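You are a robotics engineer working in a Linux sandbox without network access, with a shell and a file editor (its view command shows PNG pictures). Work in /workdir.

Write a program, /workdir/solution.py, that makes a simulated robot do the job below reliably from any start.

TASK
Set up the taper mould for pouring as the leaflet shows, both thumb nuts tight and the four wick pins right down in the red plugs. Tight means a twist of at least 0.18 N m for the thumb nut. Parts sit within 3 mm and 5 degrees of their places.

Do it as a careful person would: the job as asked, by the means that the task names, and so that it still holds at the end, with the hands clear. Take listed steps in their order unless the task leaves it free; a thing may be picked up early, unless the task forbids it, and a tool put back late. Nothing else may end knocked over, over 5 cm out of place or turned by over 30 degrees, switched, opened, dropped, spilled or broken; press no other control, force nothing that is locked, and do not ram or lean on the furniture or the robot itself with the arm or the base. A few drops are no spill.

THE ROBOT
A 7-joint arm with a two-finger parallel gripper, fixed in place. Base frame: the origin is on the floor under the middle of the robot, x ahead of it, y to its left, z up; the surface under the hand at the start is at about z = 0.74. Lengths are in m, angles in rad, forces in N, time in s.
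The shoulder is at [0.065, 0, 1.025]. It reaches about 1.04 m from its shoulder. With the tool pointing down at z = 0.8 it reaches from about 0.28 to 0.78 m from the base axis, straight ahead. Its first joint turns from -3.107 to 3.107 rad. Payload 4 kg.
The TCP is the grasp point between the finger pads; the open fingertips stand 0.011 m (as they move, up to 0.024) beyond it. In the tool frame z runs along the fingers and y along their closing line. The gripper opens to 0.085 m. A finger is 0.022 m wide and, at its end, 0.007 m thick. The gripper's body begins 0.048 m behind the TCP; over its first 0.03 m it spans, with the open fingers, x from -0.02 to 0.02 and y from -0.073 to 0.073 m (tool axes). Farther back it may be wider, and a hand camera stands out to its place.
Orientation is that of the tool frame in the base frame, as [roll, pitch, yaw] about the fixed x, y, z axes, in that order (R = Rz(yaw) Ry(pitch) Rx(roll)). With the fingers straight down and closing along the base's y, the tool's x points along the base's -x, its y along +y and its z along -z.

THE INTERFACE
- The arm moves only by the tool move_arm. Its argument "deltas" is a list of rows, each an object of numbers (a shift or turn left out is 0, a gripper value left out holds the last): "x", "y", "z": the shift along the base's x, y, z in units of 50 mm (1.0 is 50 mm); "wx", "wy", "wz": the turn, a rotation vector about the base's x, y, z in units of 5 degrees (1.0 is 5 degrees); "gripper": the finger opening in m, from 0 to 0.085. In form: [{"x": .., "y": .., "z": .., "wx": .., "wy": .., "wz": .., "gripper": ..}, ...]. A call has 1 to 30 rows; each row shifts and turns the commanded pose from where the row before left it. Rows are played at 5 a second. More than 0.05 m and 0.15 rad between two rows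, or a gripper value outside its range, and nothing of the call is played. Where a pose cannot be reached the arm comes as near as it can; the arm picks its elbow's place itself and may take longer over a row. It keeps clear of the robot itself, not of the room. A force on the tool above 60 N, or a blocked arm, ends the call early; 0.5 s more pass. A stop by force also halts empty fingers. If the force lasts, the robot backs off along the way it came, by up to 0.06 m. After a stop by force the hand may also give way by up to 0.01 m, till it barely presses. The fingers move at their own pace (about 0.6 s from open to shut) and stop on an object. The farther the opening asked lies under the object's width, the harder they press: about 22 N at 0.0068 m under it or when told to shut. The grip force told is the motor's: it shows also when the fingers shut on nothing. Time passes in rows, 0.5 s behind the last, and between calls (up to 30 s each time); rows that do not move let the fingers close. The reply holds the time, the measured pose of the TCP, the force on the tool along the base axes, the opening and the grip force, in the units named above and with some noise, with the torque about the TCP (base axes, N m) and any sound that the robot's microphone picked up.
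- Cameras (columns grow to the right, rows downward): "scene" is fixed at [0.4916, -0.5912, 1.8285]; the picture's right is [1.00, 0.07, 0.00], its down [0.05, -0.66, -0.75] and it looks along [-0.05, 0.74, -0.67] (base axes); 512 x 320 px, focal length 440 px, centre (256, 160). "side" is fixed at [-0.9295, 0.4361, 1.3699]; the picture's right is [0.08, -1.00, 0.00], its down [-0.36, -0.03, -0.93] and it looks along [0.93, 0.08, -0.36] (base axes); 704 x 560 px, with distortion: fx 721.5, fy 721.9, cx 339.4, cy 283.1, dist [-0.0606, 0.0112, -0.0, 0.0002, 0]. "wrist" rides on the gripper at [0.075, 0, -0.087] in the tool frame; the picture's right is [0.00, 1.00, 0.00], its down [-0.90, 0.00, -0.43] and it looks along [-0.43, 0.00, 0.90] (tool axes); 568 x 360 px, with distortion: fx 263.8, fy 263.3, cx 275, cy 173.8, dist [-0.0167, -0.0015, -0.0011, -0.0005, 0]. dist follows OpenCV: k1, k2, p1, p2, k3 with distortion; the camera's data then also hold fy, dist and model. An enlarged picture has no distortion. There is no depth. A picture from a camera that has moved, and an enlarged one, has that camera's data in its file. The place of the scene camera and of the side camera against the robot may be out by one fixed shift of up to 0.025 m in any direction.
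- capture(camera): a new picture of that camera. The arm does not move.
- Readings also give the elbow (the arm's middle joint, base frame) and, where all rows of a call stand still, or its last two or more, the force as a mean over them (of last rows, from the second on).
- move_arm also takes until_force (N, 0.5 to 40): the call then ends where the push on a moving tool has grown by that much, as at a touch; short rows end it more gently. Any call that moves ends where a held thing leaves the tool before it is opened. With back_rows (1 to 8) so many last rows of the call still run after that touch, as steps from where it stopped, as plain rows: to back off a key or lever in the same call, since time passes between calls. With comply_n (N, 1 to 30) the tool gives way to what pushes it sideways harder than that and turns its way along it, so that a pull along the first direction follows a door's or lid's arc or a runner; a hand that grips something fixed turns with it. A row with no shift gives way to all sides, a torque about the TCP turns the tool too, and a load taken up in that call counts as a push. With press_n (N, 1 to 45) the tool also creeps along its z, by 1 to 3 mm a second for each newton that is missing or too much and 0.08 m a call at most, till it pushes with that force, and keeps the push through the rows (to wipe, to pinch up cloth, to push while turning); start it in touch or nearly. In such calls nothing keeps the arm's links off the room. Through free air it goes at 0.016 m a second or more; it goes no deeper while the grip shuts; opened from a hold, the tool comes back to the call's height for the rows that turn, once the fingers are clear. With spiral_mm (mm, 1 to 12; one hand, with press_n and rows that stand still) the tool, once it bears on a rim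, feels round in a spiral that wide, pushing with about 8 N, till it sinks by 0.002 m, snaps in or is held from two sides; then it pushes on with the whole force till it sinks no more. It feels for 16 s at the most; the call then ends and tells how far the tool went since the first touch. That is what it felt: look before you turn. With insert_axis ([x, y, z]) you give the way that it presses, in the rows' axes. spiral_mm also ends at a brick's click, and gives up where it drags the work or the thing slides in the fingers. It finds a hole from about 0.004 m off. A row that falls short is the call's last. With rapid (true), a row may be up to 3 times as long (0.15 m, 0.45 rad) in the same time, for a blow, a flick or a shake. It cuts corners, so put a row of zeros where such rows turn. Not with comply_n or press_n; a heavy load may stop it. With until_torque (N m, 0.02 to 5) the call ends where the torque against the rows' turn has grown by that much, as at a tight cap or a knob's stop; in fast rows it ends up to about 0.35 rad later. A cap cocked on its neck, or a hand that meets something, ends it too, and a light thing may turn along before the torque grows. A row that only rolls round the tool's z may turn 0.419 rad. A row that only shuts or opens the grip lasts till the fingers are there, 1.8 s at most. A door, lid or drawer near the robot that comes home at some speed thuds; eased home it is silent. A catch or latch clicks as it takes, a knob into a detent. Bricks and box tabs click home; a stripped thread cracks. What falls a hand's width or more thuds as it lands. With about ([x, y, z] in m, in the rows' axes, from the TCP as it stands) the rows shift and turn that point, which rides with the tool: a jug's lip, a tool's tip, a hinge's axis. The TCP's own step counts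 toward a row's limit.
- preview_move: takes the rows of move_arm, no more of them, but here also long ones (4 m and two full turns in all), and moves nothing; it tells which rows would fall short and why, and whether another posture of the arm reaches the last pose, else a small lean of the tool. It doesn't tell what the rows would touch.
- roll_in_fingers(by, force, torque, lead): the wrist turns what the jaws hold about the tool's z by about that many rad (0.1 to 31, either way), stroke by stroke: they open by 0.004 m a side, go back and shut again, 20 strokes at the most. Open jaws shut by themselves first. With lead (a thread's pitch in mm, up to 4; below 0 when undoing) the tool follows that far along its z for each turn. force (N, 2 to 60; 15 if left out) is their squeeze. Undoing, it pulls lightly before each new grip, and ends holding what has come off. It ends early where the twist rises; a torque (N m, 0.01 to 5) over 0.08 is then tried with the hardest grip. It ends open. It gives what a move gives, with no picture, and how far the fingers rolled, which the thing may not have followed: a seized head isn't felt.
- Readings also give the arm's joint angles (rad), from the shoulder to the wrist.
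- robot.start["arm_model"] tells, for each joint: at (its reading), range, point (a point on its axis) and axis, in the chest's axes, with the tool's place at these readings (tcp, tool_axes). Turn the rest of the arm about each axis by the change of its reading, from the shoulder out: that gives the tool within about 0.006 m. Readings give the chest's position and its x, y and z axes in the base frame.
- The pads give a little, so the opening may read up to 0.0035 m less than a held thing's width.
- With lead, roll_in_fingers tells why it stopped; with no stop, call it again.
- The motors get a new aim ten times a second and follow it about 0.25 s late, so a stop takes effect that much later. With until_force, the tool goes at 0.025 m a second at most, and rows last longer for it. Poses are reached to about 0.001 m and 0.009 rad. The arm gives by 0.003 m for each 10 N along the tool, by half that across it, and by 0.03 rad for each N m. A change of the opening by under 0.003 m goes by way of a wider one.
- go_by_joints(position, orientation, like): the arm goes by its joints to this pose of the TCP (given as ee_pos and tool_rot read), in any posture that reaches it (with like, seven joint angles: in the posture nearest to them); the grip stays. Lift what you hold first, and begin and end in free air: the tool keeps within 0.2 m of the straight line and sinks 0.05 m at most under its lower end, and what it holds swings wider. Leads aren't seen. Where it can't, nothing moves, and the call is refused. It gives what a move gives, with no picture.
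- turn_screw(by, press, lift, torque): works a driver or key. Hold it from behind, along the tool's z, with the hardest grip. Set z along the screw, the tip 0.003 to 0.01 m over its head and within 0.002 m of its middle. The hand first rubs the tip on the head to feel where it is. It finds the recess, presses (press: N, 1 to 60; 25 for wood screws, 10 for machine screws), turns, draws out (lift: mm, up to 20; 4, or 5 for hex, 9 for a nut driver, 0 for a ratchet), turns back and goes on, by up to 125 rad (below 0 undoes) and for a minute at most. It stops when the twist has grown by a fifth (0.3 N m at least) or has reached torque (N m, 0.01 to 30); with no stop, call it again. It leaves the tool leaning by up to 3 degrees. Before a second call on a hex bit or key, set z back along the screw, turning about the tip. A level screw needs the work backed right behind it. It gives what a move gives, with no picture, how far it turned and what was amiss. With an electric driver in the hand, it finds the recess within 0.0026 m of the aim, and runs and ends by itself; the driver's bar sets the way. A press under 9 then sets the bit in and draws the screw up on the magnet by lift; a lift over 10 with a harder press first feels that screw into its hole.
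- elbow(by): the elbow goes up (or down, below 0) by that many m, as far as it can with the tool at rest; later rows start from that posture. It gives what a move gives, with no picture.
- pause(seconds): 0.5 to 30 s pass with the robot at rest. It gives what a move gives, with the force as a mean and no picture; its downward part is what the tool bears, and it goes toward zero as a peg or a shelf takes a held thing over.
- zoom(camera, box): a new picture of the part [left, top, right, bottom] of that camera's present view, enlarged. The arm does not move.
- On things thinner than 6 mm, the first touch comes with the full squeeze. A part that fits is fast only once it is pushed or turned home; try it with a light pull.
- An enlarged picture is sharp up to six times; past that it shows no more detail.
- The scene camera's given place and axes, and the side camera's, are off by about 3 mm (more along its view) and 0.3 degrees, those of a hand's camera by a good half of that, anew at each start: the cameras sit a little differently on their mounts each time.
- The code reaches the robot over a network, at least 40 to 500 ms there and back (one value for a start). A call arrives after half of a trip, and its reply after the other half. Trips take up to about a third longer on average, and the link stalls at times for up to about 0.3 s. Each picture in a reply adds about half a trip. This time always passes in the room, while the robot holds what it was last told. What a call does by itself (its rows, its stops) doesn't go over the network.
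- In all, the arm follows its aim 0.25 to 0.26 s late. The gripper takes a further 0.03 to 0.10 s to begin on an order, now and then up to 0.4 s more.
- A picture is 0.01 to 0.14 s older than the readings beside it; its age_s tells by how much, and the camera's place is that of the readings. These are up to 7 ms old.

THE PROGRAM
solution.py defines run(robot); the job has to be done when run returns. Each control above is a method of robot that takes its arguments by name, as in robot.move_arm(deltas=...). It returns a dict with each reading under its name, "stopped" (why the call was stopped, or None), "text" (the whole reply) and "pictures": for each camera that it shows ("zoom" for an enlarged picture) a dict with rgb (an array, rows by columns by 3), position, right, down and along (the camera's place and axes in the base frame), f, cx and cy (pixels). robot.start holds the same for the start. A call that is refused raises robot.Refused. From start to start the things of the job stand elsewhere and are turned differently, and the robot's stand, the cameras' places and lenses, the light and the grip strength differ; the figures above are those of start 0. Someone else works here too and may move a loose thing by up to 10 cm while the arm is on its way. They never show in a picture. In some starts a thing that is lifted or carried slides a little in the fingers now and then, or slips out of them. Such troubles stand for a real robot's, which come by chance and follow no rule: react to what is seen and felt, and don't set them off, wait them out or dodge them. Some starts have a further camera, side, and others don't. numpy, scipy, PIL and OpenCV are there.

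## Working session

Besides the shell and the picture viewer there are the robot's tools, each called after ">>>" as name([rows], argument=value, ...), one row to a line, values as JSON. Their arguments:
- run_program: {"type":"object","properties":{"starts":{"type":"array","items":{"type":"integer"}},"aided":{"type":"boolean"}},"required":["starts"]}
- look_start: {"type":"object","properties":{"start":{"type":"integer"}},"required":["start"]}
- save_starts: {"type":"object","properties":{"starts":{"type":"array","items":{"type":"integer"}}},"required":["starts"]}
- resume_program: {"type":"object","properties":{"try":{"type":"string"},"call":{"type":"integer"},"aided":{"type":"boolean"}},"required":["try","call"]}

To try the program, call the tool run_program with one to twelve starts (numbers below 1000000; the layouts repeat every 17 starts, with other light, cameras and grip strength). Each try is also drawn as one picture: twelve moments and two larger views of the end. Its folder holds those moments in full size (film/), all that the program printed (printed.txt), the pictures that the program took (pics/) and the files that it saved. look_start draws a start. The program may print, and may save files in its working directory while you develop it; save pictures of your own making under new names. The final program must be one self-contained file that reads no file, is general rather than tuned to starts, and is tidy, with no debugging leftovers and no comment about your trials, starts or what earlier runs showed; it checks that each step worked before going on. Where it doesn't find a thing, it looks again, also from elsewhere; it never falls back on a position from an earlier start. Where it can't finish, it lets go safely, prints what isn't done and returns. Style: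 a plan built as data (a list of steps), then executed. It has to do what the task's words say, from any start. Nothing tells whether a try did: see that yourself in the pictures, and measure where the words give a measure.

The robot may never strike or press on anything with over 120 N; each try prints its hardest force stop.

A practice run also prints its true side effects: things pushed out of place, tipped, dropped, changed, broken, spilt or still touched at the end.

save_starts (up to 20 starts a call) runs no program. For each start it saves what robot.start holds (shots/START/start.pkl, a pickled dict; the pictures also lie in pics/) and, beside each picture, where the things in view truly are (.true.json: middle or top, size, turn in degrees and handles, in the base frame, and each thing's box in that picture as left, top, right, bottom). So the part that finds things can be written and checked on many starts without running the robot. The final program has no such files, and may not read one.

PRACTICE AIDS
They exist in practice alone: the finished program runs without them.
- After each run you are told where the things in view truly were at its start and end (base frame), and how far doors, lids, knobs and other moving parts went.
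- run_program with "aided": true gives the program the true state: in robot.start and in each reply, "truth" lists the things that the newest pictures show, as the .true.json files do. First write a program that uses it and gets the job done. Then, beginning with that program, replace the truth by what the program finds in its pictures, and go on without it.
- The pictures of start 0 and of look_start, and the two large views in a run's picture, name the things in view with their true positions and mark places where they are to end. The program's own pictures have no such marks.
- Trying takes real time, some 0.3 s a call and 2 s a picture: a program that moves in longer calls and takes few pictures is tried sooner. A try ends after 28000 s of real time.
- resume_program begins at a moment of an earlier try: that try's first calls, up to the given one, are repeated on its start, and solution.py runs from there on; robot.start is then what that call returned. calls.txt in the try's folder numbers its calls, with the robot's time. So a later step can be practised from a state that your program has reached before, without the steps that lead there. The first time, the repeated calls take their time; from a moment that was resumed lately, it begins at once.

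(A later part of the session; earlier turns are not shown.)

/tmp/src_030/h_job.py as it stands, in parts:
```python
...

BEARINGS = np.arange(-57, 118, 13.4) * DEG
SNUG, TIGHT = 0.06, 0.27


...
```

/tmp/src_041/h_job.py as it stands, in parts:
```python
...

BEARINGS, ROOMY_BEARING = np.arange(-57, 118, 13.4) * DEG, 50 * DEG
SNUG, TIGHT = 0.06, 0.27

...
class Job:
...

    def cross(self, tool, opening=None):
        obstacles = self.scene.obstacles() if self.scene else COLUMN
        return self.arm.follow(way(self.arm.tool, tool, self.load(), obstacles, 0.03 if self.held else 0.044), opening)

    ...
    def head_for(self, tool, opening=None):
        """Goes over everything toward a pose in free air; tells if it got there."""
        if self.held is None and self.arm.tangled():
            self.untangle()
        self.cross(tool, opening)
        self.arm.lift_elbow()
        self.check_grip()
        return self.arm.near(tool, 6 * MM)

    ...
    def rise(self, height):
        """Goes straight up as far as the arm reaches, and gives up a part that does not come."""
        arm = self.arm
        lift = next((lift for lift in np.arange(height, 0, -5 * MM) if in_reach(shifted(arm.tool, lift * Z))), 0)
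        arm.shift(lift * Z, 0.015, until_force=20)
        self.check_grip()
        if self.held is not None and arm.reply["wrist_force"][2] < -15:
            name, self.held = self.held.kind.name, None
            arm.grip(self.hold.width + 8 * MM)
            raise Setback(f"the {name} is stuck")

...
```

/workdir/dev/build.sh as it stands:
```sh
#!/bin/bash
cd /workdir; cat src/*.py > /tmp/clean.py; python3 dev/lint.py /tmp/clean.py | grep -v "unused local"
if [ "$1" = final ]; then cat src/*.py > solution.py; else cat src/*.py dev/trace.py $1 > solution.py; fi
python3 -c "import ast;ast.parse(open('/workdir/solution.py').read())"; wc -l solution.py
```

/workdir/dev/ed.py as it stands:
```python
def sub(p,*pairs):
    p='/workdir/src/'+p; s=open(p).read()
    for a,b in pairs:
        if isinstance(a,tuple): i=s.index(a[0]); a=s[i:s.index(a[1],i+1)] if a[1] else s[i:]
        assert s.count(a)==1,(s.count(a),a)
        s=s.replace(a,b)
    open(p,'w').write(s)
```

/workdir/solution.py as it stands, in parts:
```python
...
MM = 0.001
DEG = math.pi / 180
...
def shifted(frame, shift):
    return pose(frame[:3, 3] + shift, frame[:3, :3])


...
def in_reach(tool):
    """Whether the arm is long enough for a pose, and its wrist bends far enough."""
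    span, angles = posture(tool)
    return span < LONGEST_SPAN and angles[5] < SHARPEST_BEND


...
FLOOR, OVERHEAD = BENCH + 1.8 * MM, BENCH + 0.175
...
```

```bash
cd /workdir; python3 - <<'E'
import sys; sys.path.insert(0,'dev')
from ed import sub
sub('h_job.py',
('''    def cross(self, tool, opening=None):
''','''    def cross(self, tool, opening=None):
        """Goes over everything toward a pose in free air; tells if the way was gone to its end."""
'''),
('''        """Goes over everything toward a pose in free air; tells if it got there."""
        if self.held is None and''','''        """Crosses to a pose, minding the arm's posture and its grip; tells if it got there."""
        if self.held is None and'''),
('''        """Goes straight up as far as the arm reaches, and gives up a part that does not come."""
        arm = self.arm
        lift = next((lift for lift in np.arange(height, 0, -5 * MM) if in_reach(shifted(arm.tool, lift * Z))), 0)
''','''        """Goes straight up as far as the arm has reach and headroom, and gives up a part that does not come."""
        arm = self.arm
        lifts = np.arange(min(height, CEILING - arm.tool[2, 3]), 0, -5 * MM)
        lift = next((lift for lift in lifts if in_reach(shifted(arm.tool, lift * Z))), 0)
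'''),
("""BEARINGS, ROOMY_BEARING = np.arange(-57, 118, 13.4) * DEG, 50 * DEG
""","""BEARINGS = np.arange(-57, 118, 13.4) * DEG
ROOMY_BEARING, CEILING = 50 * DEG, OVERHEAD + 0.16  # the robot's head hangs over the arm's left side
"""))
E
dev/build.sh; (timeout 550 python3 dev/fake.py 11,14,3,0 2 0.1 2>&1 | tail -12); dev/build.sh final; rm -rf /tmp/src_042; cp -r src /tmp/src_042; sed -n 1,30p solution.py; sed -n 38,112p src/h_job.py
```

```text
2226 solution.py
L11 s2 OK sim 1359 calls 537 cpu 35 {'stage': 3, 'recover': 1} ['head'] [] []
L14 s2 OK sim 1836 calls 735 cpu 49 {'stage': 6, 'recover': 4} ['tube', 'tube', 'tube', 'pin'] [] []
L3 s2 OK sim 1370 calls 544 cpu 32 {'stage': 3, 'recover': 1} ['tube'] [] []
L0 s2 OK sim 1494 calls 592 cpu 37 {'recover': 2, 'stage': 3} ['plug', 'tube'] ['hit bench f=5 held=plug'] []
2123 solution.py
"""Sets up the taper mould: plugs, tubes, pouring head, pin guide, thumb nuts and wick pins.

The hand camera finds every part by fitting a model of its edges to pictures. Each part is looked at
before it is gripped and again in the fingers, is set in by feel, and is checked in its seat.
"""
import contextlib
import copy
import functools
import itertools
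import math
from collections import Counter, namedtuple
from dataclasses import dataclass

import cv2
import numpy as np
from scipy import ndimage
from scipy.spatial import cKDTree
from scipy.spatial.transform import Rotation

# ---------------------------------------------------------------------------------------------------
# Poses and solids (metres and radians; a pose is a 4 x 4 matrix)
# ---------------------------------------------------------------------------------------------------

X, Y, Z = np.eye(3)
MM = 0.001
DEG = math.pi / 180
norm = np.linalg.norm


def turn(vector):
            return solids
        low, high = self.held.corners.min(0), self.held.corners.max(0)
        return solids + [Solid(False, (low + high) / 2, (high - low) / 2)]

    def overhead(self, tool):
        return raised(tool, skin(self.load(), 0.05), OVERHEAD)

    def cross(self, tool, opening=None):
        """Goes over everything toward a pose in free air; tells if the way was gone to its end."""
        obstacles = self.scene.obstacles() if self.scene else COLUMN
        return self.arm.follow(way(self.arm.tool, tool, self.load(), obstacles, 0.03 if self.held else 0.044), opening)

    def free_elbow(self):
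        """Swings the arm out from under the robot's head, where the elbow has little room; if need be, lower down."""
        arm = self.arm
        for radius in (0.55, 0.55, 0.3):
            angle, _, height, *attitude = polar(arm.tool)
            if angle < ROOMY_BEARING + 10 * DEG:
                break
            if not self.cross(self.overhead(from_polar(ROOMY_BEARING, radius, height - 0.06, *attitude))):
                arm.go(self.overhead(shifted(arm.tool, -0.1 * Z)), until_force=3)

    def untangle(self):
        """Goes high up, and takes a fresh posture there."""
        self.rise(0.08)
        self.free_elbow()
        self.arm.go(raised(self.arm.tool, [(0, 0, 0)], OVERHEAD + 0.2))
        self.arm.untangle()

    def check_grip(self):
        if self.held is not None and self.arm.width < SHUT:
            name, self.held = self.held.kind.name, None
            raise Setback(f"the {name} has left the fingers")

    def head_for(self, tool, opening=None):
        """Crosses to a pose, minding the arm's posture and its grip; tells if it got there."""
        if self.held is None and self.arm.tangled():
            self.untangle()
        self.cross(tool, opening)
        self.arm.lift_elbow()
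        self.check_grip()
        return self.arm.near(tool, 6 * MM)

    def strive_for(self, tool, opening=None):
        """Heads for a pose, if need be once more from a fresh posture; tells if it got there."""
        if self.head_for(tool, opening):
            return True
        self.untangle()
        return self.head_for(tool, opening)

    def travel(self, tool, opening=None):
        if not self.strive_for(tool, opening):
            raise Setback("the arm did not get there")

    def lower(self, tool, step=0.02):
        """Goes straight to a pose, ready to stop at a touch."""
        ran = self.arm.go(tool, step, until_force=6)
        self.check_grip()
        if not self.arm.near(tool, (9 if ran else 5) * MM):
            raise Setback("the hand met something on its way down")

    def rise(self, height):
        """Goes straight up as far as the arm has reach and headroom, and gives up a part that does not come."""
        arm = self.arm
        lifts = np.arange(min(height, CEILING - arm.tool[2, 3]), 0, -5 * MM)
        lift = next((lift for lift in lifts if in_reach(shifted(arm.tool, lift * Z))), 0)
        arm.shift(lift * Z, 0.015, until_force=20)
        self.check_grip()
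        if self.held is not None and arm.reply["wrist_force"][2] < -15:
            name, self.held = self.held.kind.name, None
            arm.grip(self.hold.width + 8 * MM)
            raise Setback(f"the {name} is stuck")

    # Looking
```

>>> run_program(starts=[181,183,184,185,186,187,188,189,190,191,192,193])

```text
start 181: the program ran to its end; ended at 1516 s after 568 calls; force stops 0; side effects: none; picture: runs/042_start181/film.png
truly, at the start (base frame, m): mould base middle [0.217, 0.504, 0.817], turned 44.0 degrees; tip plug middle [0.031, 0.807, 0.752], turned 116.0 degrees; tip plug middle [-0.087, 0.674, 0.752], turned 77.0 degrees; tip plug middle [0.054, 0.586, 0.752], turned -28.0 degrees; tip plug middle [0.111, 0.557, 0.752], turned -168.0 degrees; mould tube middle [0.235, 0.634, 0.785], turned 91.0 degrees; mould tube middle [0.058, 0.689, 0.785], turned -156.0 degrees; mould tube middle [0.397, 0.507, 0.785], turned -14.0 degrees; mould tube middle [-0.024, 0.757, 0.785], turned -27.0 degrees; pouring head middle [0.172, 0.801, 0.752], turned -43.0 degrees; pin guide middle [0.568, 0.402, 0.756], turned -45.0 degrees; wick pin middle [0.452, 0.4, 0.812], turned -44.0 degrees; wick pin middle [0.487, 0.365, 0.812], turned -44.0 degrees; wick pin middle [0.521, 0.33, 0.812], turned -44.0 degrees; wick pin middle [0.556, 0.295, 0.812], turned -44.0 degrees; thumb nut middle [0.315, 0.365, 0.747], turned -17.0 degrees
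truly, at the end (base frame, m): mould base middle [0.217, 0.504, 0.817], turned 44.0 degrees; tip plug middle [0.266, 0.552, 0.764], turned 42.0 degrees; tip plug middle [0.2, 0.489, 0.764], turned 67.0 degrees; tip plug middle [0.233, 0.521, 0.764], turned -17.0 degrees; tip plug middle [0.167, 0.456, 0.764], turned -148.0 degrees; mould tube middle [0.2, 0.489, 0.811], turned 90.0 degrees; mould tube middle [0.233, 0.521, 0.811], turned -163.0 degrees; mould tube middle [0.167, 0.456, 0.811], turned -10.0 degrees; mould tube middle [0.266, 0.552, 0.811], turned -38.0 degrees; pouring head middle [0.216, 0.505, 0.862], turned -136.0 degrees; pin guide middle [0.216, 0.505, 0.878], turned 44.0 degrees; wick pin middle [0.232, 0.521, 0.832], turned -3.0 degrees; wick pin middle [0.266, 0.553, 0.832], turned -1.0 degrees; wick pin middle [0.166, 0.457, 0.832], turned -36.0 degrees; wick pin middle [0.2, 0.489, 0.832], turned -7.0 degrees; thumb nut middle [0.134, 0.425, 0.889], turned -78.0 degrees

start 183: the program ran to its end; ended at 1744 s after 567 calls; force stops 0; side effects: none; picture: runs/042_start183/film.png
truly, at the start (base frame, m): mould base middle [0.401, -0.054, 0.817], turned 82.0 degrees; tip plug middle [0.324, 0.414, 0.752], turned -42.0 degrees; tip plug middle [0.474, 0.249, 0.752], turned 115.0 degrees; tip plug middle [0.418, 0.213, 0.752], turned 94.0 degrees; tip plug middle [0.492, 0.096, 0.752], turned -164.0 degrees; mould tube middle [0.52, 0.012, 0.785], turned 166.0 degrees; mould tube middle [0.308, 0.198, 0.785], turned -22.0 degrees; mould tube middle [0.575, -0.084, 0.785], turned -168.0 degrees; mould tube middle [0.63, -0.064, 0.785], turned 168.0 degrees; pouring head middle [0.634, 0.184, 0.752], turned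 88.0 degrees; pin guide middle [0.651, -0.305, 0.756], turned -90.0 degrees; wick pin middle [0.567, -0.175, 0.812], turned -97.0 degrees; wick pin middle [0.562, -0.224, 0.812], turned -97.0 degrees; wick pin middle [0.554, -0.272, 0.812], turned -97.0 degrees; wick pin middle [0.548, -0.322, 0.812], turned -97.0 degrees; thumb nut middle [0.485, -0.265, 0.747], turned -105.0 degrees
truly, at the end (base frame, m): mould base middle [0.401, -0.054, 0.817], turned 82.0 degrees; tip plug middle [0.398, -0.077, 0.764], turned -107.0 degrees; tip plug middle [0.404, -0.031, 0.764], turned 155.0 degrees; tip plug middle [0.392, -0.122, 0.764], turned 37.0 degrees; tip plug middle [0.41, 0.015, 0.764], turned -108.0 degrees; mould tube middle [0.41, 0.015, 0.811], turned -171.0 degrees; mould tube middle [0.398, -0.076, 0.811], turned -81.0 degrees; mould tube middle [0.392, -0.122, 0.811], turned 124.0 degrees; mould tube middle [0.404, -0.031, 0.811], turned -153.0 degrees; pouring head middle [0.401, -0.054, 0.862], turned -98.0 degrees; pin guide middle [0.4, -0.054, 0.878], turned -98.0 degrees; wick pin middle [0.398, -0.077, 0.832], turned -70.0 degrees; wick pin middle [0.41, 0.015, 0.832], turned -70.0 degrees; wick pin middle [0.391, -0.122, 0.832], turned -72.0 degrees; wick pin middle [0.403, -0.031, 0.832], turned -62.0 degrees; thumb nut middle [0.386, -0.168, 0.889], turned -124.0 degrees
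plug 1 in its socket: the plug is not as it was seen

start 184: the program ran to its end; ended at 1490 s after 571 calls; force stops 0; side effects: none; picture: runs/042_start184/film.png
truly, at the start (base frame, m): mould base middle [0.32, 0.371, 0.817], turned -136.0 degrees; tip plug middle [0.051, 0.829, 0.752], turned -7.0 degrees; tip plug middle [0.05, 0.623, 0.752], turned -66.0 degrees; tip plug middle [0.124, 0.549, 0.752], turned 77.0 degrees; tip plug middle [0.218, 0.527, 0.752], turned -131.0 degrees; mould tube middle [0.016, 0.582, 0.785], turned -48.0 degrees; mould tube middle [0.319, 0.568, 0.785], turned 56.0 degrees; mould tube middle [0.151, 0.738, 0.795], turned -156.0 degrees; mould tube middle [0.104, 0.656, 0.785], turned 122.0 degrees; pouring head middle [0.207, 0.766, 0.752], turned -43.0 degrees; pin guide middle [0.657, 0.317, 0.756], turned -46.0 degrees; wick pin middle [0.514, 0.335, 0.812], turned -46.0 degrees; wick pin middle [0.548, 0.299, 0.812], turned -46.0 degrees; wick pin middle [0.58, 0.263, 0.812], turned -46.0 degrees; wick pin middle [0.615, 0.227, 0.812], turned -46.0 degrees; thumb nut middle [0.427, 0.207, 0.747], turned -72.0 degrees
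truly, at the end (base frame, m): mould base middle [0.32, 0.37, 0.817], turned -136.0 degrees; tip plug middle [0.369, 0.418, 0.764], turned 170.0 degrees; tip plug middle [0.336, 0.387, 0.764], turned -57.0 degrees; tip plug middle [0.27, 0.323, 0.764], turned 103.0 degrees; tip plug middle [0.303, 0.354, 0.764], turned -147.0 degrees; mould tube middle [0.303, 0.354, 0.811], turned -81.0 degrees; mould tube middle [0.27, 0.323, 0.811], turned 62.0 degrees; mould tube middle [0.369, 0.418, 0.811], turned -178.0 degrees; mould tube middle [0.336, 0.386, 0.811], turned 89.0 degrees; pouring head middle [0.319, 0.371, 0.862], turned -136.0 degrees; pin guide middle [0.319, 0.371, 0.878], turned 44.0 degrees; wick pin middle [0.335, 0.387, 0.832], turned -2.0 degrees; wick pin middle [0.368, 0.419, 0.832], turned -18.0 degrees; wick pin middle [0.27, 0.322, 0.832], turned 0.0 degrees; wick pin middle [0.302, 0.355, 0.832], turned -2.0 degrees; thumb nut middle [0.237, 0.29, 0.889], turned -94.0 degrees

start 185: the program ran to its end; ended at 1830 s after 640 calls; force stops 0; side effects: none; picture: runs/042_start185/film.png
truly, at the start (base frame, m): mould base middle [0.425, 0.063, 0.817], turned 21.0 degrees; tip plug middle [0.325, 0.433, 0.752], turned -18.0 degrees; tip plug middle [0.328, 0.333, 0.752], turned -26.0 degrees; tip plug middle [0.514, 0.264, 0.752], turned 8.0 degrees; tip plug middle [0.366, 0.205, 0.752], turned -147.0 degrees; mould tube middle [0.556, 0.46, 0.785], turned -62.0 degrees; mould tube middle [0.652, 0.1, 0.785], turned 94.0 degrees; mould tube middle [0.55, 0.185, 0.753], turned -83.0 degrees; mould tube middle [0.611, 0.002, 0.785], turned -71.0 degrees; pouring head middle [0.725, 0.483, 0.752], turned 65.0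 degrees; pin guide middle [0.641, -0.213, 0.756], turned -93.0 degrees; wick pin middle [0.532, -0.147, 0.812], turned -87.0 degrees; wick pin middle [0.535, -0.197, 0.812], turned -87.0 degrees; wick pin middle [0.535, -0.246, 0.812], turned -87.0 degrees; wick pin middle [0.538, -0.296, 0.812], turned -87.0 degrees; thumb nut middle [0.355, -0.072, 0.747], turned -56.0 degrees
truly, at the end (base frame, m): mould base middle [0.425, 0.063, 0.817], turned 21.0 degrees; tip plug middle [0.489, 0.087, 0.764], turned -106.0 degrees; tip plug middle [0.36, 0.039, 0.764], turned -67.0 degrees; tip plug middle [0.403, 0.055, 0.764], turned -10.0 degrees; tip plug middle [0.446, 0.071, 0.764], turned -159.0 degrees; mould tube middle [0.403, 0.056, 0.811], turned -110.0 degrees; mould tube middle [0.446, 0.071, 0.811], turned 99.0 degrees; mould tube middle [0.489, 0.087, 0.811], turned 137.0 degrees; mould tube middle [0.359, 0.039, 0.811], turned -51.0 degrees; pouring head middle [0.425, 0.063, 0.862], turned 21.0 degrees; pin guide middle [0.425, 0.064, 0.877], turned 21.0 degrees; wick pin middle [0.403, 0.055, 0.832], turned -65.0 degrees; wick pin middle [0.489, 0.088, 0.832], turned -78.0 degrees; wick pin middle [0.446, 0.071, 0.832], turned -26.0 degrees; wick pin middle [0.36, 0.039, 0.832], turned -42.0 degrees; thumb nut middle [0.532, 0.104, 0.888], turned 146.0 degrees

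start 186: the program ran to its end; ended at 1587 s after 642 calls; force stops 0; side effects: none; picture: runs/042_start186/film.png
truly, at the start (base frame, m): mould base middle [0.476, 0.126, 0.817], turned -2.0 degrees; tip plug middle [0.434, 0.527, 0.752], turned -38.0 degrees; tip plug middle [0.37, 0.406, 0.752], turned 28.0 degrees; tip plug middle [0.509, 0.215, 0.752], turned -65.0 degrees; tip plug middle [0.406, 0.211, 0.752], turned -58.0 degrees; mould tube middle [0.362, 0.304, 0.785], turned 154.0 degrees; mould tube middle [0.342, 0.486, 0.785], turned -75.0 degrees; mould tube middle [0.467, 0.458, 0.785], turned -109.0 degrees; mould tube middle [0.727, 0.402, 0.785], turned 136.0 degrees; pouring head middle [0.638, 0.395, 0.752], turned -88.0 degrees; pin guide middle [0.652, -0.203, 0.756], turned -93.0 degrees; wick pin middle [0.562, -0.071, 0.812], turned -92.0 degrees; wick pin middle [0.56, -0.121, 0.812], turned -92.0 degrees; wick pin middle [0.557, -0.169, 0.812], turned -92.0 degrees; wick pin middle [0.555, -0.22, 0.812], turned -92.0 degrees; thumb nut middle [0.577, -0.006, 0.747], turned 154.0 degrees
truly, at the end (base frame, m): mould base middle [0.476, 0.126, 0.817], turned -2.0 degrees; tip plug middle [0.452, 0.127, 0.764], turned -87.0 degrees; tip plug middle [0.545, 0.125, 0.764], turned 14.0 degrees; tip plug middle [0.498, 0.126, 0.764], turned -32.0 degrees; tip plug middle [0.406, 0.129, 0.764], turned -76.0 degrees; mould tube middle [0.406, 0.129, 0.811], turned 106.0 degrees; mould tube middle [0.499, 0.126, 0.811], turned -107.0 degrees; mould tube middle [0.452, 0.127, 0.811], turned -145.0 degrees; mould tube middle [0.545, 0.125, 0.811], turned 125.0 degrees; pouring head middle [0.475, 0.127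, 0.862], turned 178.0 degrees; pin guide middle [0.475, 0.127, 0.878], turned -2.0 degrees; wick pin middle [0.498, 0.126, 0.832], turned -85.0 degrees; wick pin middle [0.452, 0.127, 0.832], turned -85.0 degrees; wick pin middle [0.407, 0.129, 0.832], turned -68.0 degrees; wick pin middle [0.545, 0.125, 0.832], turned -63.0 degrees; thumb nut middle [0.59, 0.123, 0.888], turned -45.0 degrees
pin guide on the head: the guide does not sit as it should

start 187: the program ran to its end; ended at 1524 s after 562 calls; force stops 0; side effects: none; picture: runs/042_start187/film.png
truly, at the start (base frame, m): mould base middle [0.357, 0.356, 0.817], turned -153.0 degrees; tip plug middle [0.009, 0.647, 0.752], turned -180.0 degrees; tip plug middle [0.129, 0.548, 0.752], turned -19.0 degrees; tip plug middle [0.306, 0.462, 0.752], turned 130.0 degrees; tip plug middle [0.144, 0.383, 0.752], turned 47.0 degrees; mould tube middle [0.105, 0.61, 0.785], turned 169.0 degrees; mould tube middle [0.273, 0.606, 0.795], turned -19.0 degrees; mould tube middle [0.013, 0.492, 0.785], turned 99.0 degrees; mould tube middle [0.354, 0.572, 0.785], turned -52.0 degrees; pouring head middle [0.265, 0.803, 0.752], turned 116.0 degrees; pin guide middle [0.7, 0.291, 0.756], turned -45.0 degrees; wick pin middle [0.605, 0.262, 0.812], turned -48.0 degrees; wick pin middle [0.638, 0.225, 0.812], turned -48.0 degrees; wick pin middle [0.669, 0.188, 0.812], turned -48.0 degrees; wick pin middle [0.703, 0.151, 0.812], turned -48.0 degrees; thumb nut middle [0.541, 0.347, 0.747], turned 99.0 degrees
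truly, at the end (base frame, m): mould base middle [0.357, 0.356, 0.817], turned -153.0 degrees; tip plug middle [0.418, 0.388, 0.764], turned -171.0 degrees; tip plug middle [0.377, 0.367, 0.764], turned -42.0 degrees; tip plug middle [0.336, 0.346, 0.764], turned 121.0 degrees; tip plug middle [0.295, 0.324, 0.764], turned 72.0 degrees; mould tube middle [0.296, 0.324, 0.811], turned 130.0 degrees; mould tube middle [0.336, 0.346, 0.811], turned -47.0 degrees; mould tube middle [0.418, 0.388, 0.811], turned 20.0 degrees; mould tube middle [0.377, 0.367, 0.811], turned -58.0 degrees; pouring head middle [0.357, 0.356, 0.862], turned 27.0 degrees; pin guide middle [0.357, 0.356, 0.878], turned 27.0 degrees; wick pin middle [0.337, 0.345, 0.832], turned -37.0 degrees; wick pin middle [0.377, 0.367, 0.832], turned -17.0 degrees; wick pin middle [0.419, 0.387, 0.832], turned -37.0 degrees; wick pin middle [0.296, 0.324, 0.832], turned -18.0 degrees; thumb nut middle [0.459, 0.408, 0.888], turned -52.0 degrees

start 188: the program ran to its end; ended at 1681 s after 668 calls; force stops 0; side effects: none; picture: runs/042_start188/film.png
truly, at the start (base frame, m): mould base middle [0.495, 0.016, 0.817], turned 180.0 degrees; tip plug middle [0.465, 0.445, 0.752], turned -38.0 degrees; tip plug middle [0.542, 0.44, 0.752], turned -108.0 degrees; tip plug middle [0.521, 0.257, 0.752], turned -74.0 degrees; tip plug middle [0.406, 0.256, 0.752], turned 139.0 degrees; mould tube middle [0.609, 0.505, 0.785], turned -147.0 degrees; mould tube middle [0.474, 0.141, 0.785], turned -114.0 degrees; mould tube middle [0.643, 0.119, 0.785], turned -77.0 degrees; mould tube middle [0.649, 0.564, 0.785], turned 7.0 degrees; pouring head middle [0.768, 0.487, 0.752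], turned 116.0 degrees; pin guide middle [0.693, -0.191, 0.756], turned -88.0 degrees; wick pin middle [0.592, -0.102, 0.812], turned -85.0 degrees; wick pin middle [0.596, -0.152, 0.812], turned -85.0 degrees; wick pin middle [0.598, -0.201, 0.812], turned -85.0 degrees; wick pin middle [0.602, -0.25, 0.812], turned -85.0 degrees; thumb nut middle [0.451, -0.117, 0.747], turned -122.0 degrees
truly, at the end (base frame, m): mould base middle [0.495, 0.016, 0.817], turned 180.0 degrees; tip plug middle [0.426, 0.016, 0.764], turned -47.0 degrees; tip plug middle [0.564, 0.016, 0.764], turned -71.0 degrees; tip plug middle [0.518, 0.016, 0.764], turned -39.0 degrees; tip plug middle [0.472, 0.016, 0.764], turned 116.0 degrees; mould tube middle [0.427, 0.016, 0.811], turned 175.0 degrees; mould tube middle [0.472, 0.016, 0.811], turned -129.0 degrees; mould tube middle [0.518, 0.016, 0.811], turned -92.0 degrees; mould tube middle [0.564, 0.016, 0.811], turned -37.0 degrees; pouring head middle [0.495, 0.016, 0.862], turned 0.0 degrees; pin guide middle [0.495, 0.017, 0.878], turned 0.0 degrees; wick pin middle [0.473, 0.017, 0.832], turned -46.0 degrees; wick pin middle [0.564, 0.017, 0.832], turned -63.0 degrees; wick pin middle [0.426, 0.017, 0.832], turned -45.0 degrees; wick pin middle [0.518, 0.017, 0.832], turned -60.0 degrees; thumb nut middle [0.38, 0.016, 0.889], turned -173.0 degrees
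pouring head on the tubes: the head is not as it was seen

start 189: the program ran to its end; ended at 1723 s after 700 calls; force stops 0; side effects: none; picture: runs/042_start189/film.png
truly, at the start (base frame, m): mould base middle [0.571, 0.152, 0.817], turned -104.0 degrees; tip plug middle [0.417, 0.489, 0.752], turned 166.0 degrees; tip plug middle [0.371, 0.435, 0.752], turned 149.0 degrees; tip plug middle [0.434, 0.359, 0.752], turned -54.0 degrees; tip plug middle [0.342, 0.234, 0.752], turned -37.0 degrees; mould tube middle [0.335, 0.374, 0.785], turned 28.0 degrees; mould tube middle [0.557, 0.34, 0.795], turned -83.0 degrees; mould tube middle [0.631, 0.48, 0.785], turned -124.0 degrees; mould tube middle [0.452, 0.125, 0.785], turned -14.0 degrees; pouring head middle [0.592, 0.6, 0.752], turned 175.0 degrees; pin guide middle [0.647, -0.152, 0.756], turned -90.0 degrees; wick pin middle [0.544, -0.066, 0.812], turned -83.0 degrees; wick pin middle [0.55, -0.116, 0.812], turned -83.0 degrees; wick pin middle [0.554, -0.164, 0.812], turned -83.0 degrees; wick pin middle [0.56, -0.214, 0.812], turned -83.0 degrees; thumb nut middle [0.48, -0.019, 0.747], turned -98.0 degrees
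truly, at the end (base frame, m): mould base middle [0.571, 0.152, 0.817], turned -104.0 degrees; tip plug middle [0.554, 0.085, 0.764], turned 164.0 degrees; tip plug middle [0.587, 0.219, 0.764], turned -179.0 degrees; tip plug middle [0.576, 0.174, 0.764], turned -48.0 degrees; tip plug middle [0.565, 0.13, 0.764], turned -48.0 degrees; mould tube middle [0.554, 0.085, 0.811], turned 5.0 degrees; mould tube middle [0.565, 0.13, 0.811], turned -115.0 degrees; mould tube middle [0.586, 0.219, 0.811], turned -113.0 degrees; mould tube middle [0.575, 0.174, 0.811], turned 17.0 degrees; pouring head middle [0.57, 0.152, 0.862], turned -104.0 degrees; pin guide middle [0.57, 0.152, 0.878], turned 76.0 degrees; wick pin middle [0.576, 0.174, 0.832], turned -105.0 degrees; wick pin middle [0.587, 0.22, 0.832], turned -79.0 degrees; wick pin middle [0.554, 0.085, 0.832], turned -60.0 degrees; wick pin middle [0.565, 0.13, 0.832], turned -60.0 degrees; thumb nut middle [0.598, 0.263, 0.888], turned -154.0 degrees
plug 2 in its socket: the plug is not as it was seen
pouring head on the tubes: the head has left the fingers
thumb nut 1 on its stud: the nut has left the fingers

start 190: the program ran to its end; ended at 1968 s after 805 calls; force stops 0; side effects: none; picture: runs/042_start190/film.png
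truly, at the start (base frame, m): mould base middle [0.427, 0.026, 0.817], turned -172.0 degrees; tip plug middle [0.551, 0.556, 0.752], turned -168.0 degrees; tip plug middle [0.475, 0.398, 0.752], turned -141.0 degrees; tip plug middle [0.495, 0.318, 0.752], turned -91.0 degrees; tip plug middle [0.514, 0.166, 0.752], turned -65.0 degrees; mould tube middle [0.445, 0.14, 0.785], turned -109.0 degrees; mould tube middle [0.604, 0.574, 0.785], turned -20.0 degrees; mould tube middle [0.41, 0.351, 0.785], turned 37.0 degrees; mould tube middle [0.639, 0.009, 0.785], turned 91.0 degrees; pouring head middle [0.624, 0.382, 0.752], turned -93.0 degrees; pin guide middle [0.632, -0.174, 0.756], turned -83.0 degrees; wick pin middle [0.532, -0.139, 0.812], turned -91.0 degrees; wick pin middle [0.531, -0.189, 0.812], turned -91.0 degrees; wick pin middle [0.528, -0.237, 0.812], turned -91.0 degrees; wick pin middle [0.527, -0.287, 0.812], turned -91.0 degrees; thumb nut middle [0.493, -0.07, 0.747], turned -79.0 degrees
truly, at the end (base frame, m): mould base middle [0.427, 0.026, 0.817], turned -172.0 degrees; tip plug middle [0.496, 0.035, 0.764], turned 111.0 degrees; tip plug middle [0.358, 0.016, 0.764], turned -178.0 degrees; tip plug middle [0.404, 0.023, 0.764], turned -96.0 degrees; tip plug middle [0.45, 0.029, 0.764], turned -88.0 degrees; mould tube middle [0.45, 0.029, 0.811], turned -130.0 degrees; mould tube middle [0.495, 0.035, 0.811], turned -107.0 degrees; mould tube middle [0.358, 0.017, 0.811], turned 82.0 degrees; mould tube middle [0.404, 0.023, 0.811], turned 86.0 degrees; pouring head middle [0.427, 0.026, 0.862], turned -172.0 degrees; pin guide middle [0.428, 0.026, 0.878], turned 7.0 degrees; wick pin middle [0.451, 0.029, 0.832], turned -60.0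 degrees; wick pin middle [0.359, 0.017, 0.832], turned -69.0 degrees; wick pin middle [0.496, 0.035, 0.832], turned -55.0 degrees; wick pin middle [0.405, 0.023, 0.832], turned -43.0 degrees; thumb nut middle [0.313, 0.01, 0.889], turned -94.0 degrees
plug 1 in its socket: the plug has left the fingers
plug 3 in its socket: the plug is not as it was seen
tube 4 on its plug: the tube has left the fingers
tube 4 on its plug: something has been moved

start 191: the program ran to its end; ended at 1579 s after 620 calls; force stops 0; side effects: none; picture: runs/042_start191/film.png
truly, at the start (base frame, m): mould base middle [0.407, 0.377, 0.817], turned 45.0 degrees; tip plug middle [0.096, 0.661, 0.752], turned 165.0 degrees; tip plug middle [0.097, 0.488, 0.752], turned -137.0 degrees; tip plug middle [0.182, 0.446, 0.752], turned 121.0 degrees; tip plug middle [0.235, 0.511, 0.752], turned 109.0 degrees; mould tube middle [0.335, 0.566, 0.785], turned 119.0 degrees; mould tube middle [0.384, 0.487, 0.785], turned -136.0 degrees; mould tube middle [0.131, 0.83, 0.785], turned -108.0 degrees; mould tube middle [0.237, 0.598, 0.785], turned 24.0 degrees; pouring head middle [0.288, 0.741, 0.752], turned -42.0 degrees; pin guide middle [0.711, 0.351, 0.756], turned -45.0 degrees; wick pin middle [0.565, 0.37, 0.812], turned -45.0 degrees; wick pin middle [0.6, 0.335, 0.812], turned -45.0 degrees; wick pin middle [0.633, 0.299, 0.812], turned -45.0 degrees; wick pin middle [0.669, 0.264, 0.812], turned -45.0 degrees; thumb nut middle [0.45, 0.26, 0.747], turned 18.0 degrees
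truly, at the end (base frame, m): mould base middle [0.407, 0.377, 0.817], turned 45.0 degrees; tip plug middle [0.391, 0.36, 0.764], turned 142.0 degrees; tip plug middle [0.423, 0.393, 0.764], turned -131.0 degrees; tip plug middle [0.359, 0.328, 0.764], turned 148.0 degrees; tip plug middle [0.456, 0.425, 0.764], turned 135.0 degrees; mould tube middle [0.423, 0.392, 0.811], turned 101.0 degrees; mould tube middle [0.359, 0.328, 0.811], turned -148.0 degrees; mould tube middle [0.456, 0.426, 0.811], turned -128.0 degrees; mould tube middle [0.391, 0.36, 0.811], turned 3.0 degrees; pouring head middle [0.407, 0.377, 0.862], turned 45.0 degrees; pin guide middle [0.407, 0.377, 0.878], turned 45.0 degrees; wick pin middle [0.456, 0.426, 0.832], turned 16.0 degrees; wick pin middle [0.358, 0.329, 0.832], turned -14.0 degrees; wick pin middle [0.423, 0.394, 0.832], turned 1.0 degrees; wick pin middle [0.391, 0.361, 0.832], turned 1.0 degrees; thumb nut middle [0.326, 0.296, 0.889], turned -62.0 degrees
wick pin 4 through the guide: the pin has left the fingers

start 192: the program ran to its end; ended at 1698 s after 631 calls; force stops 0; side effects: none; picture: runs/042_start192/film.png
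truly, at the start (base frame, m): mould base middle [0.492, 0.159, 0.817], turned 25.0 degrees; tip plug middle [0.578, 0.549, 0.752], turned -8.0 degrees; tip plug middle [0.399, 0.386, 0.752], turned -100.0 degrees; tip plug middle [0.463, 0.429, 0.752], turned -110.0 degrees; tip plug middle [0.479, 0.347, 0.752], turned -8.0 degrees; mould tube middle [0.343, 0.404, 0.785], turned 53.0 degrees; mould tube middle [0.437, 0.548, 0.785], turned 124.0 degrees; mould tube middle [0.556, 0.488, 0.795], turned 68.0 degrees; mould tube middle [0.609, 0.431, 0.775], turned 29.0 degrees; pouring head middle [0.638, 0.445, 0.752], turned -88.0 degrees; pin guide middle [0.651, -0.155, 0.756], turned -90.0 degrees; wick pin middle [0.565, -0.059, 0.812], turned -96.0 degrees; wick pin middle [0.56, -0.109, 0.812], turned -96.0 degrees; wick pin middle [0.553, -0.157, 0.812], turned -96.0 degrees; wick pin middle [0.548, -0.207, 0.812], turned -96.0 degrees; thumb nut middle [0.349, 0.016, 0.747], turned -93.0 degrees
truly, at the end (base frame, m): mould base middle [0.492, 0.159, 0.817], turned 25.0 degrees; tip plug middle [0.554, 0.188, 0.764], turned -61.0 degrees; tip plug middle [0.512, 0.169, 0.764], turned -118.0 degrees; tip plug middle [0.429, 0.129, 0.764], turned -177.0 degrees; tip plug middle [0.471, 0.149, 0.764], turned -29.0 degrees; mould tube middle [0.429, 0.129, 0.811], turned 39.0 degrees; mould tube middle [0.512, 0.169, 0.811], turned 109.0 degrees; mould tube middle [0.471, 0.149, 0.811], turned 56.0 degrees; mould tube middle [0.553, 0.188, 0.811], turned -94.0 degrees; pouring head middle [0.491, 0.159, 0.862], turned -155.0 degrees; pin guide middle [0.491, 0.159, 0.877], turned 25.0 degrees; wick pin middle [0.512, 0.169, 0.832], turned -42.0 degrees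; wick pin middle [0.429, 0.129, 0.832], turned -44.0 degrees; wick pin middle [0.554, 0.189, 0.832], turned -45.0 degrees; wick pin middle [0.471, 0.149, 0.832], turned -39.0 degrees; thumb nut middle [0.596, 0.208, 0.888], turned 109.0 degrees

start 193: the program ran to its end; ended at 1695 s after 662 calls; force stops 0; side effects: none; picture: runs/042_start193/film.png
truly, at the start (base frame, m): mould base middle [0.478, -0.075, 0.817], turned 14.0 degrees; tip plug middle [0.51, 0.46, 0.752], turned 57.0 degrees; tip plug middle [0.337, 0.279, 0.752], turned -122.0 degrees; tip plug middle [0.581, 0.129, 0.752], turned -147.0 degrees; tip plug middle [0.525, 0.053, 0.752], turned -164.0 degrees; mould tube middle [0.764, 0.303, 0.785], turned 77.0 degrees; mould tube middle [0.345, 0.4, 0.785], turned -29.0 degrees; mould tube middle [0.477, 0.332, 0.785], turned 56.0 degrees; mould tube middle [0.437, 0.092, 0.785], turned -162.0 degrees; pouring head middle [0.641, 0.264, 0.752], turned -90.0 degrees; pin guide middle [0.646, -0.321, 0.756], turned -91.0 degrees; wick pin middle [0.558, -0.209, 0.812], turned -91.0 degrees; wick pin middle [0.557, -0.259, 0.812], turned -91.0 degrees; wick pin middle [0.553, -0.308, 0.812], turned -91.0 degrees; wick pin middle [0.552, -0.358, 0.812], turned -91.0 degrees; thumb nut middle [0.467, -0.254, 0.747], turned -89.0 degrees
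truly, at the end (base frame, m): mould base middle [0.478, -0.075, 0.817], turned 14.0 degrees; tip plug middle [0.456, -0.081, 0.764], turned 7.0 degrees; tip plug middle [0.411, -0.092, 0.764], turned -164.0 degrees; tip plug middle [0.545, -0.058, 0.764], turned 121.0 degrees; tip plug middle [0.501, -0.069, 0.764], turned -160.0 degrees; mould tube middle [0.545, -0.058, 0.811], turned 61.0 degrees; mould tube middle [0.455, -0.08, 0.811], turned -98.0 degrees; mould tube middle [0.5, -0.068, 0.811], turned -1.0 degrees; mould tube middle [0.411, -0.092, 0.811], turned -174.0 degrees; pouring head middle [0.479, -0.075, 0.862], turned -166.0 degrees; pin guide middle [0.478, -0.074, 0.877], turned 14.0 degrees; wick pin middle [0.5, -0.068, 0.832], turned -28.0 degrees; wick pin middle [0.545, -0.057, 0.832], turned -51.0 degrees; wick pin middle [0.411, -0.091, 0.832], turned -30.0 degrees; wick pin middle [0.456, -0.08, 0.832], turned -31.0 degrees; thumb nut middle [0.367, -0.103, 0.889], turned -84.0 degrees
thumb nut 2 on its stud: the nut is not as it was seen
```

```bash
cd /workdir; ls runs/042_start186/film; cat > dev/ends.py <<'E'
import sys,glob
from PIL import Image, ImageDraw
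ds=sorted(glob.glob(f'runs/{sys.argv[1]}_*')); M=Image.new('RGB',(1600,1200))
for k,d in enumerate(ds):
    ps=sorted(glob.glob(d+'/pics/*zoom*.png'),key=lambda s:int(s.split('/')[-1].split('_')[0]))
    im=Image.open(ps[-4]).convert('RGB'); im.thumbnail((533,300)); ImageDraw.Draw(im).text((4,4),d[5:],fill='yellow'); M.paste(im,(533*(k%3),300*(k//3)))
M.save(f'pics/ends_{sys.argv[1]}.png')
E
python3 dev/ends.py 042; cat runs/042_start186/printed.txt; ls runs/042_start186/pics | wc -l
```

```text
00_0s.png
01_37s.png
02_80s.png
03_140s.png
04_198s.png
05_303s.png
06_483s.png
07_670s.png
08_941s.png
09_1151s.png
10_1362s.png
11_1587s.png
pin guide on the head: the guide does not sit as it should
434
```

View /workdir/pics/ends_042.png

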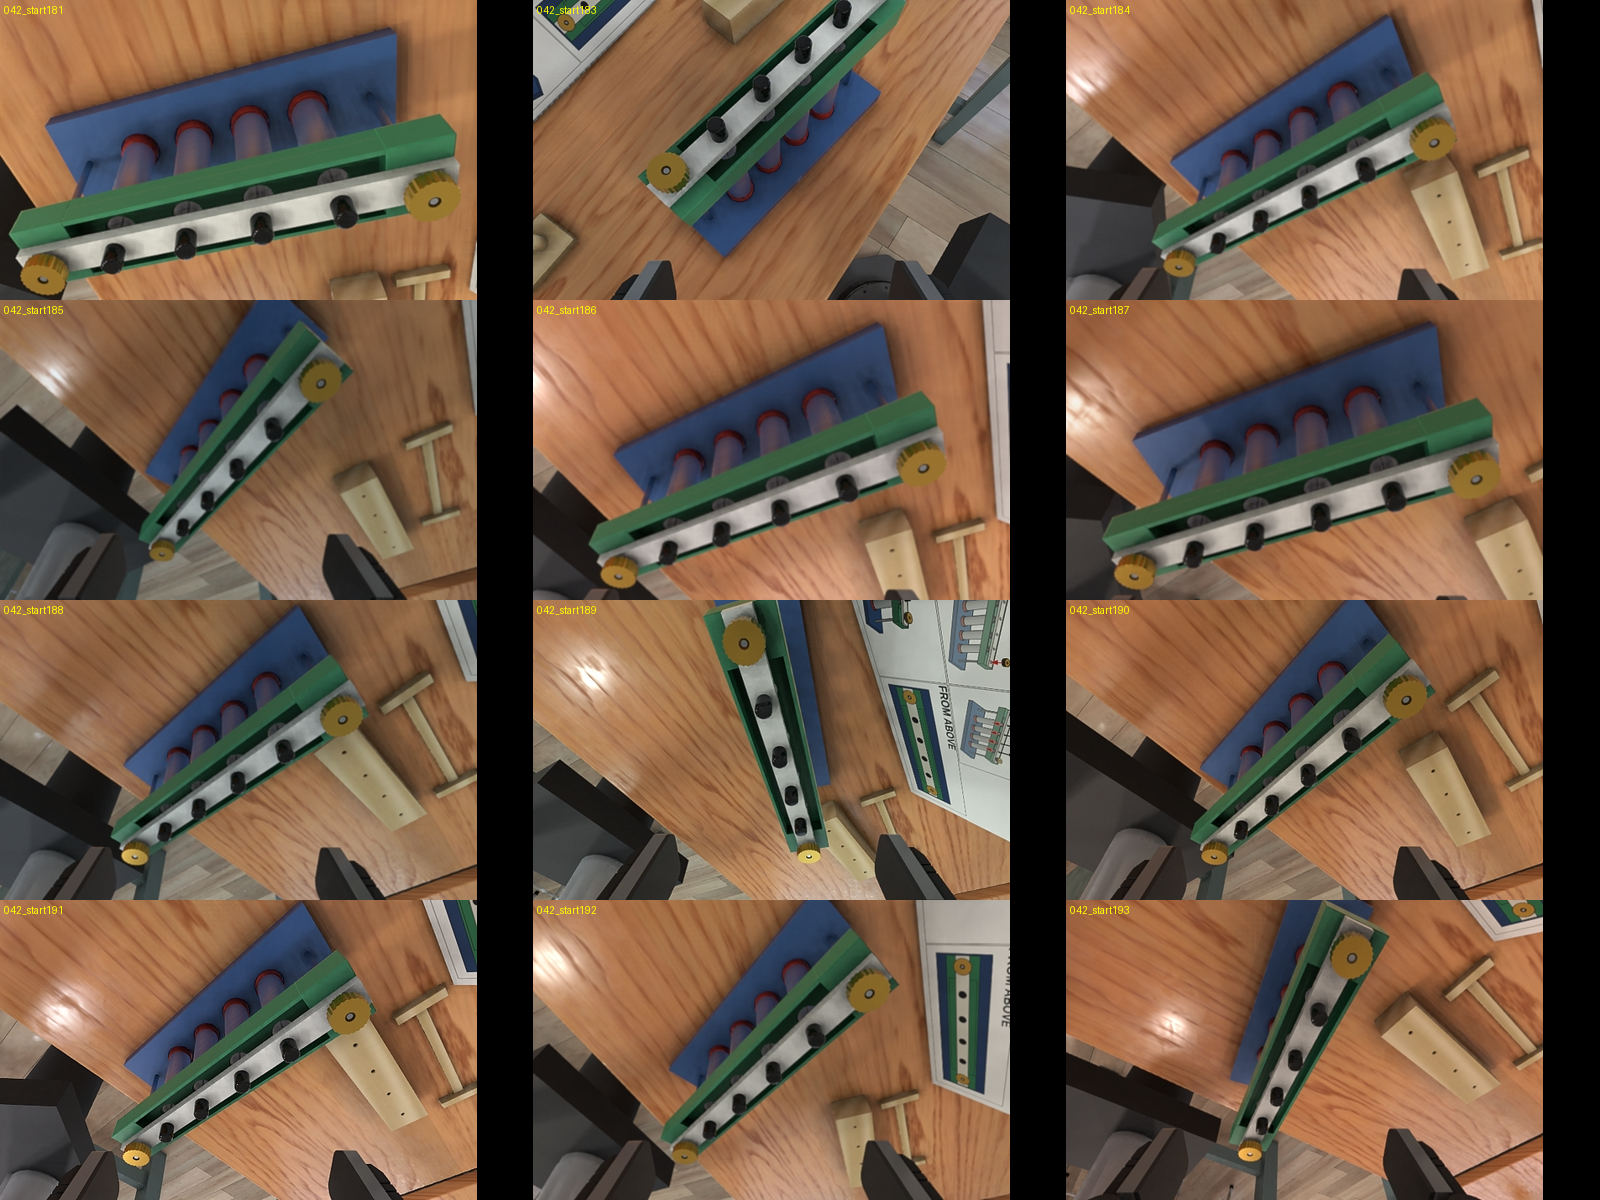

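```bash
cd /workdir; python3 - <<'E'
import glob
from PIL import Image, ImageDraw
d='runs/042_start186'
calls=[l.split() for l in open(d+'/calls.txt')]
first=[int(c[0]) for c in calls if c[-1].startswith('roll')][0]
z=[c for c in calls if c[-1]=='zoom']; n=len([c for c in z if int(c[0])<first])
key=lambda s:int(s.split('/')[-1].split('_')[0])
ps=sorted(glob.glob(d+'/pics/*zoom*.png'),key=key); print(first,n,len(ps),len(z))
sel=ps[n-23:n]+[sorted(glob.glob('runs/042_start183/pics/*zoom*.png'),key=key)[-1]]
M=Image.new('RGB',(1600,1500))
for k,p in enumerate(sel):
    im=Image.open(p).convert('RGB'); im.thumbnail((400,250)); ImageDraw.Draw(im).text((4,4),p[9:],fill='yellow'); M.paste(im,(400*(k%4),250*(k//4)))
M.save('pics/guide_186.png')
E
```

```text
401 154 214 214
```

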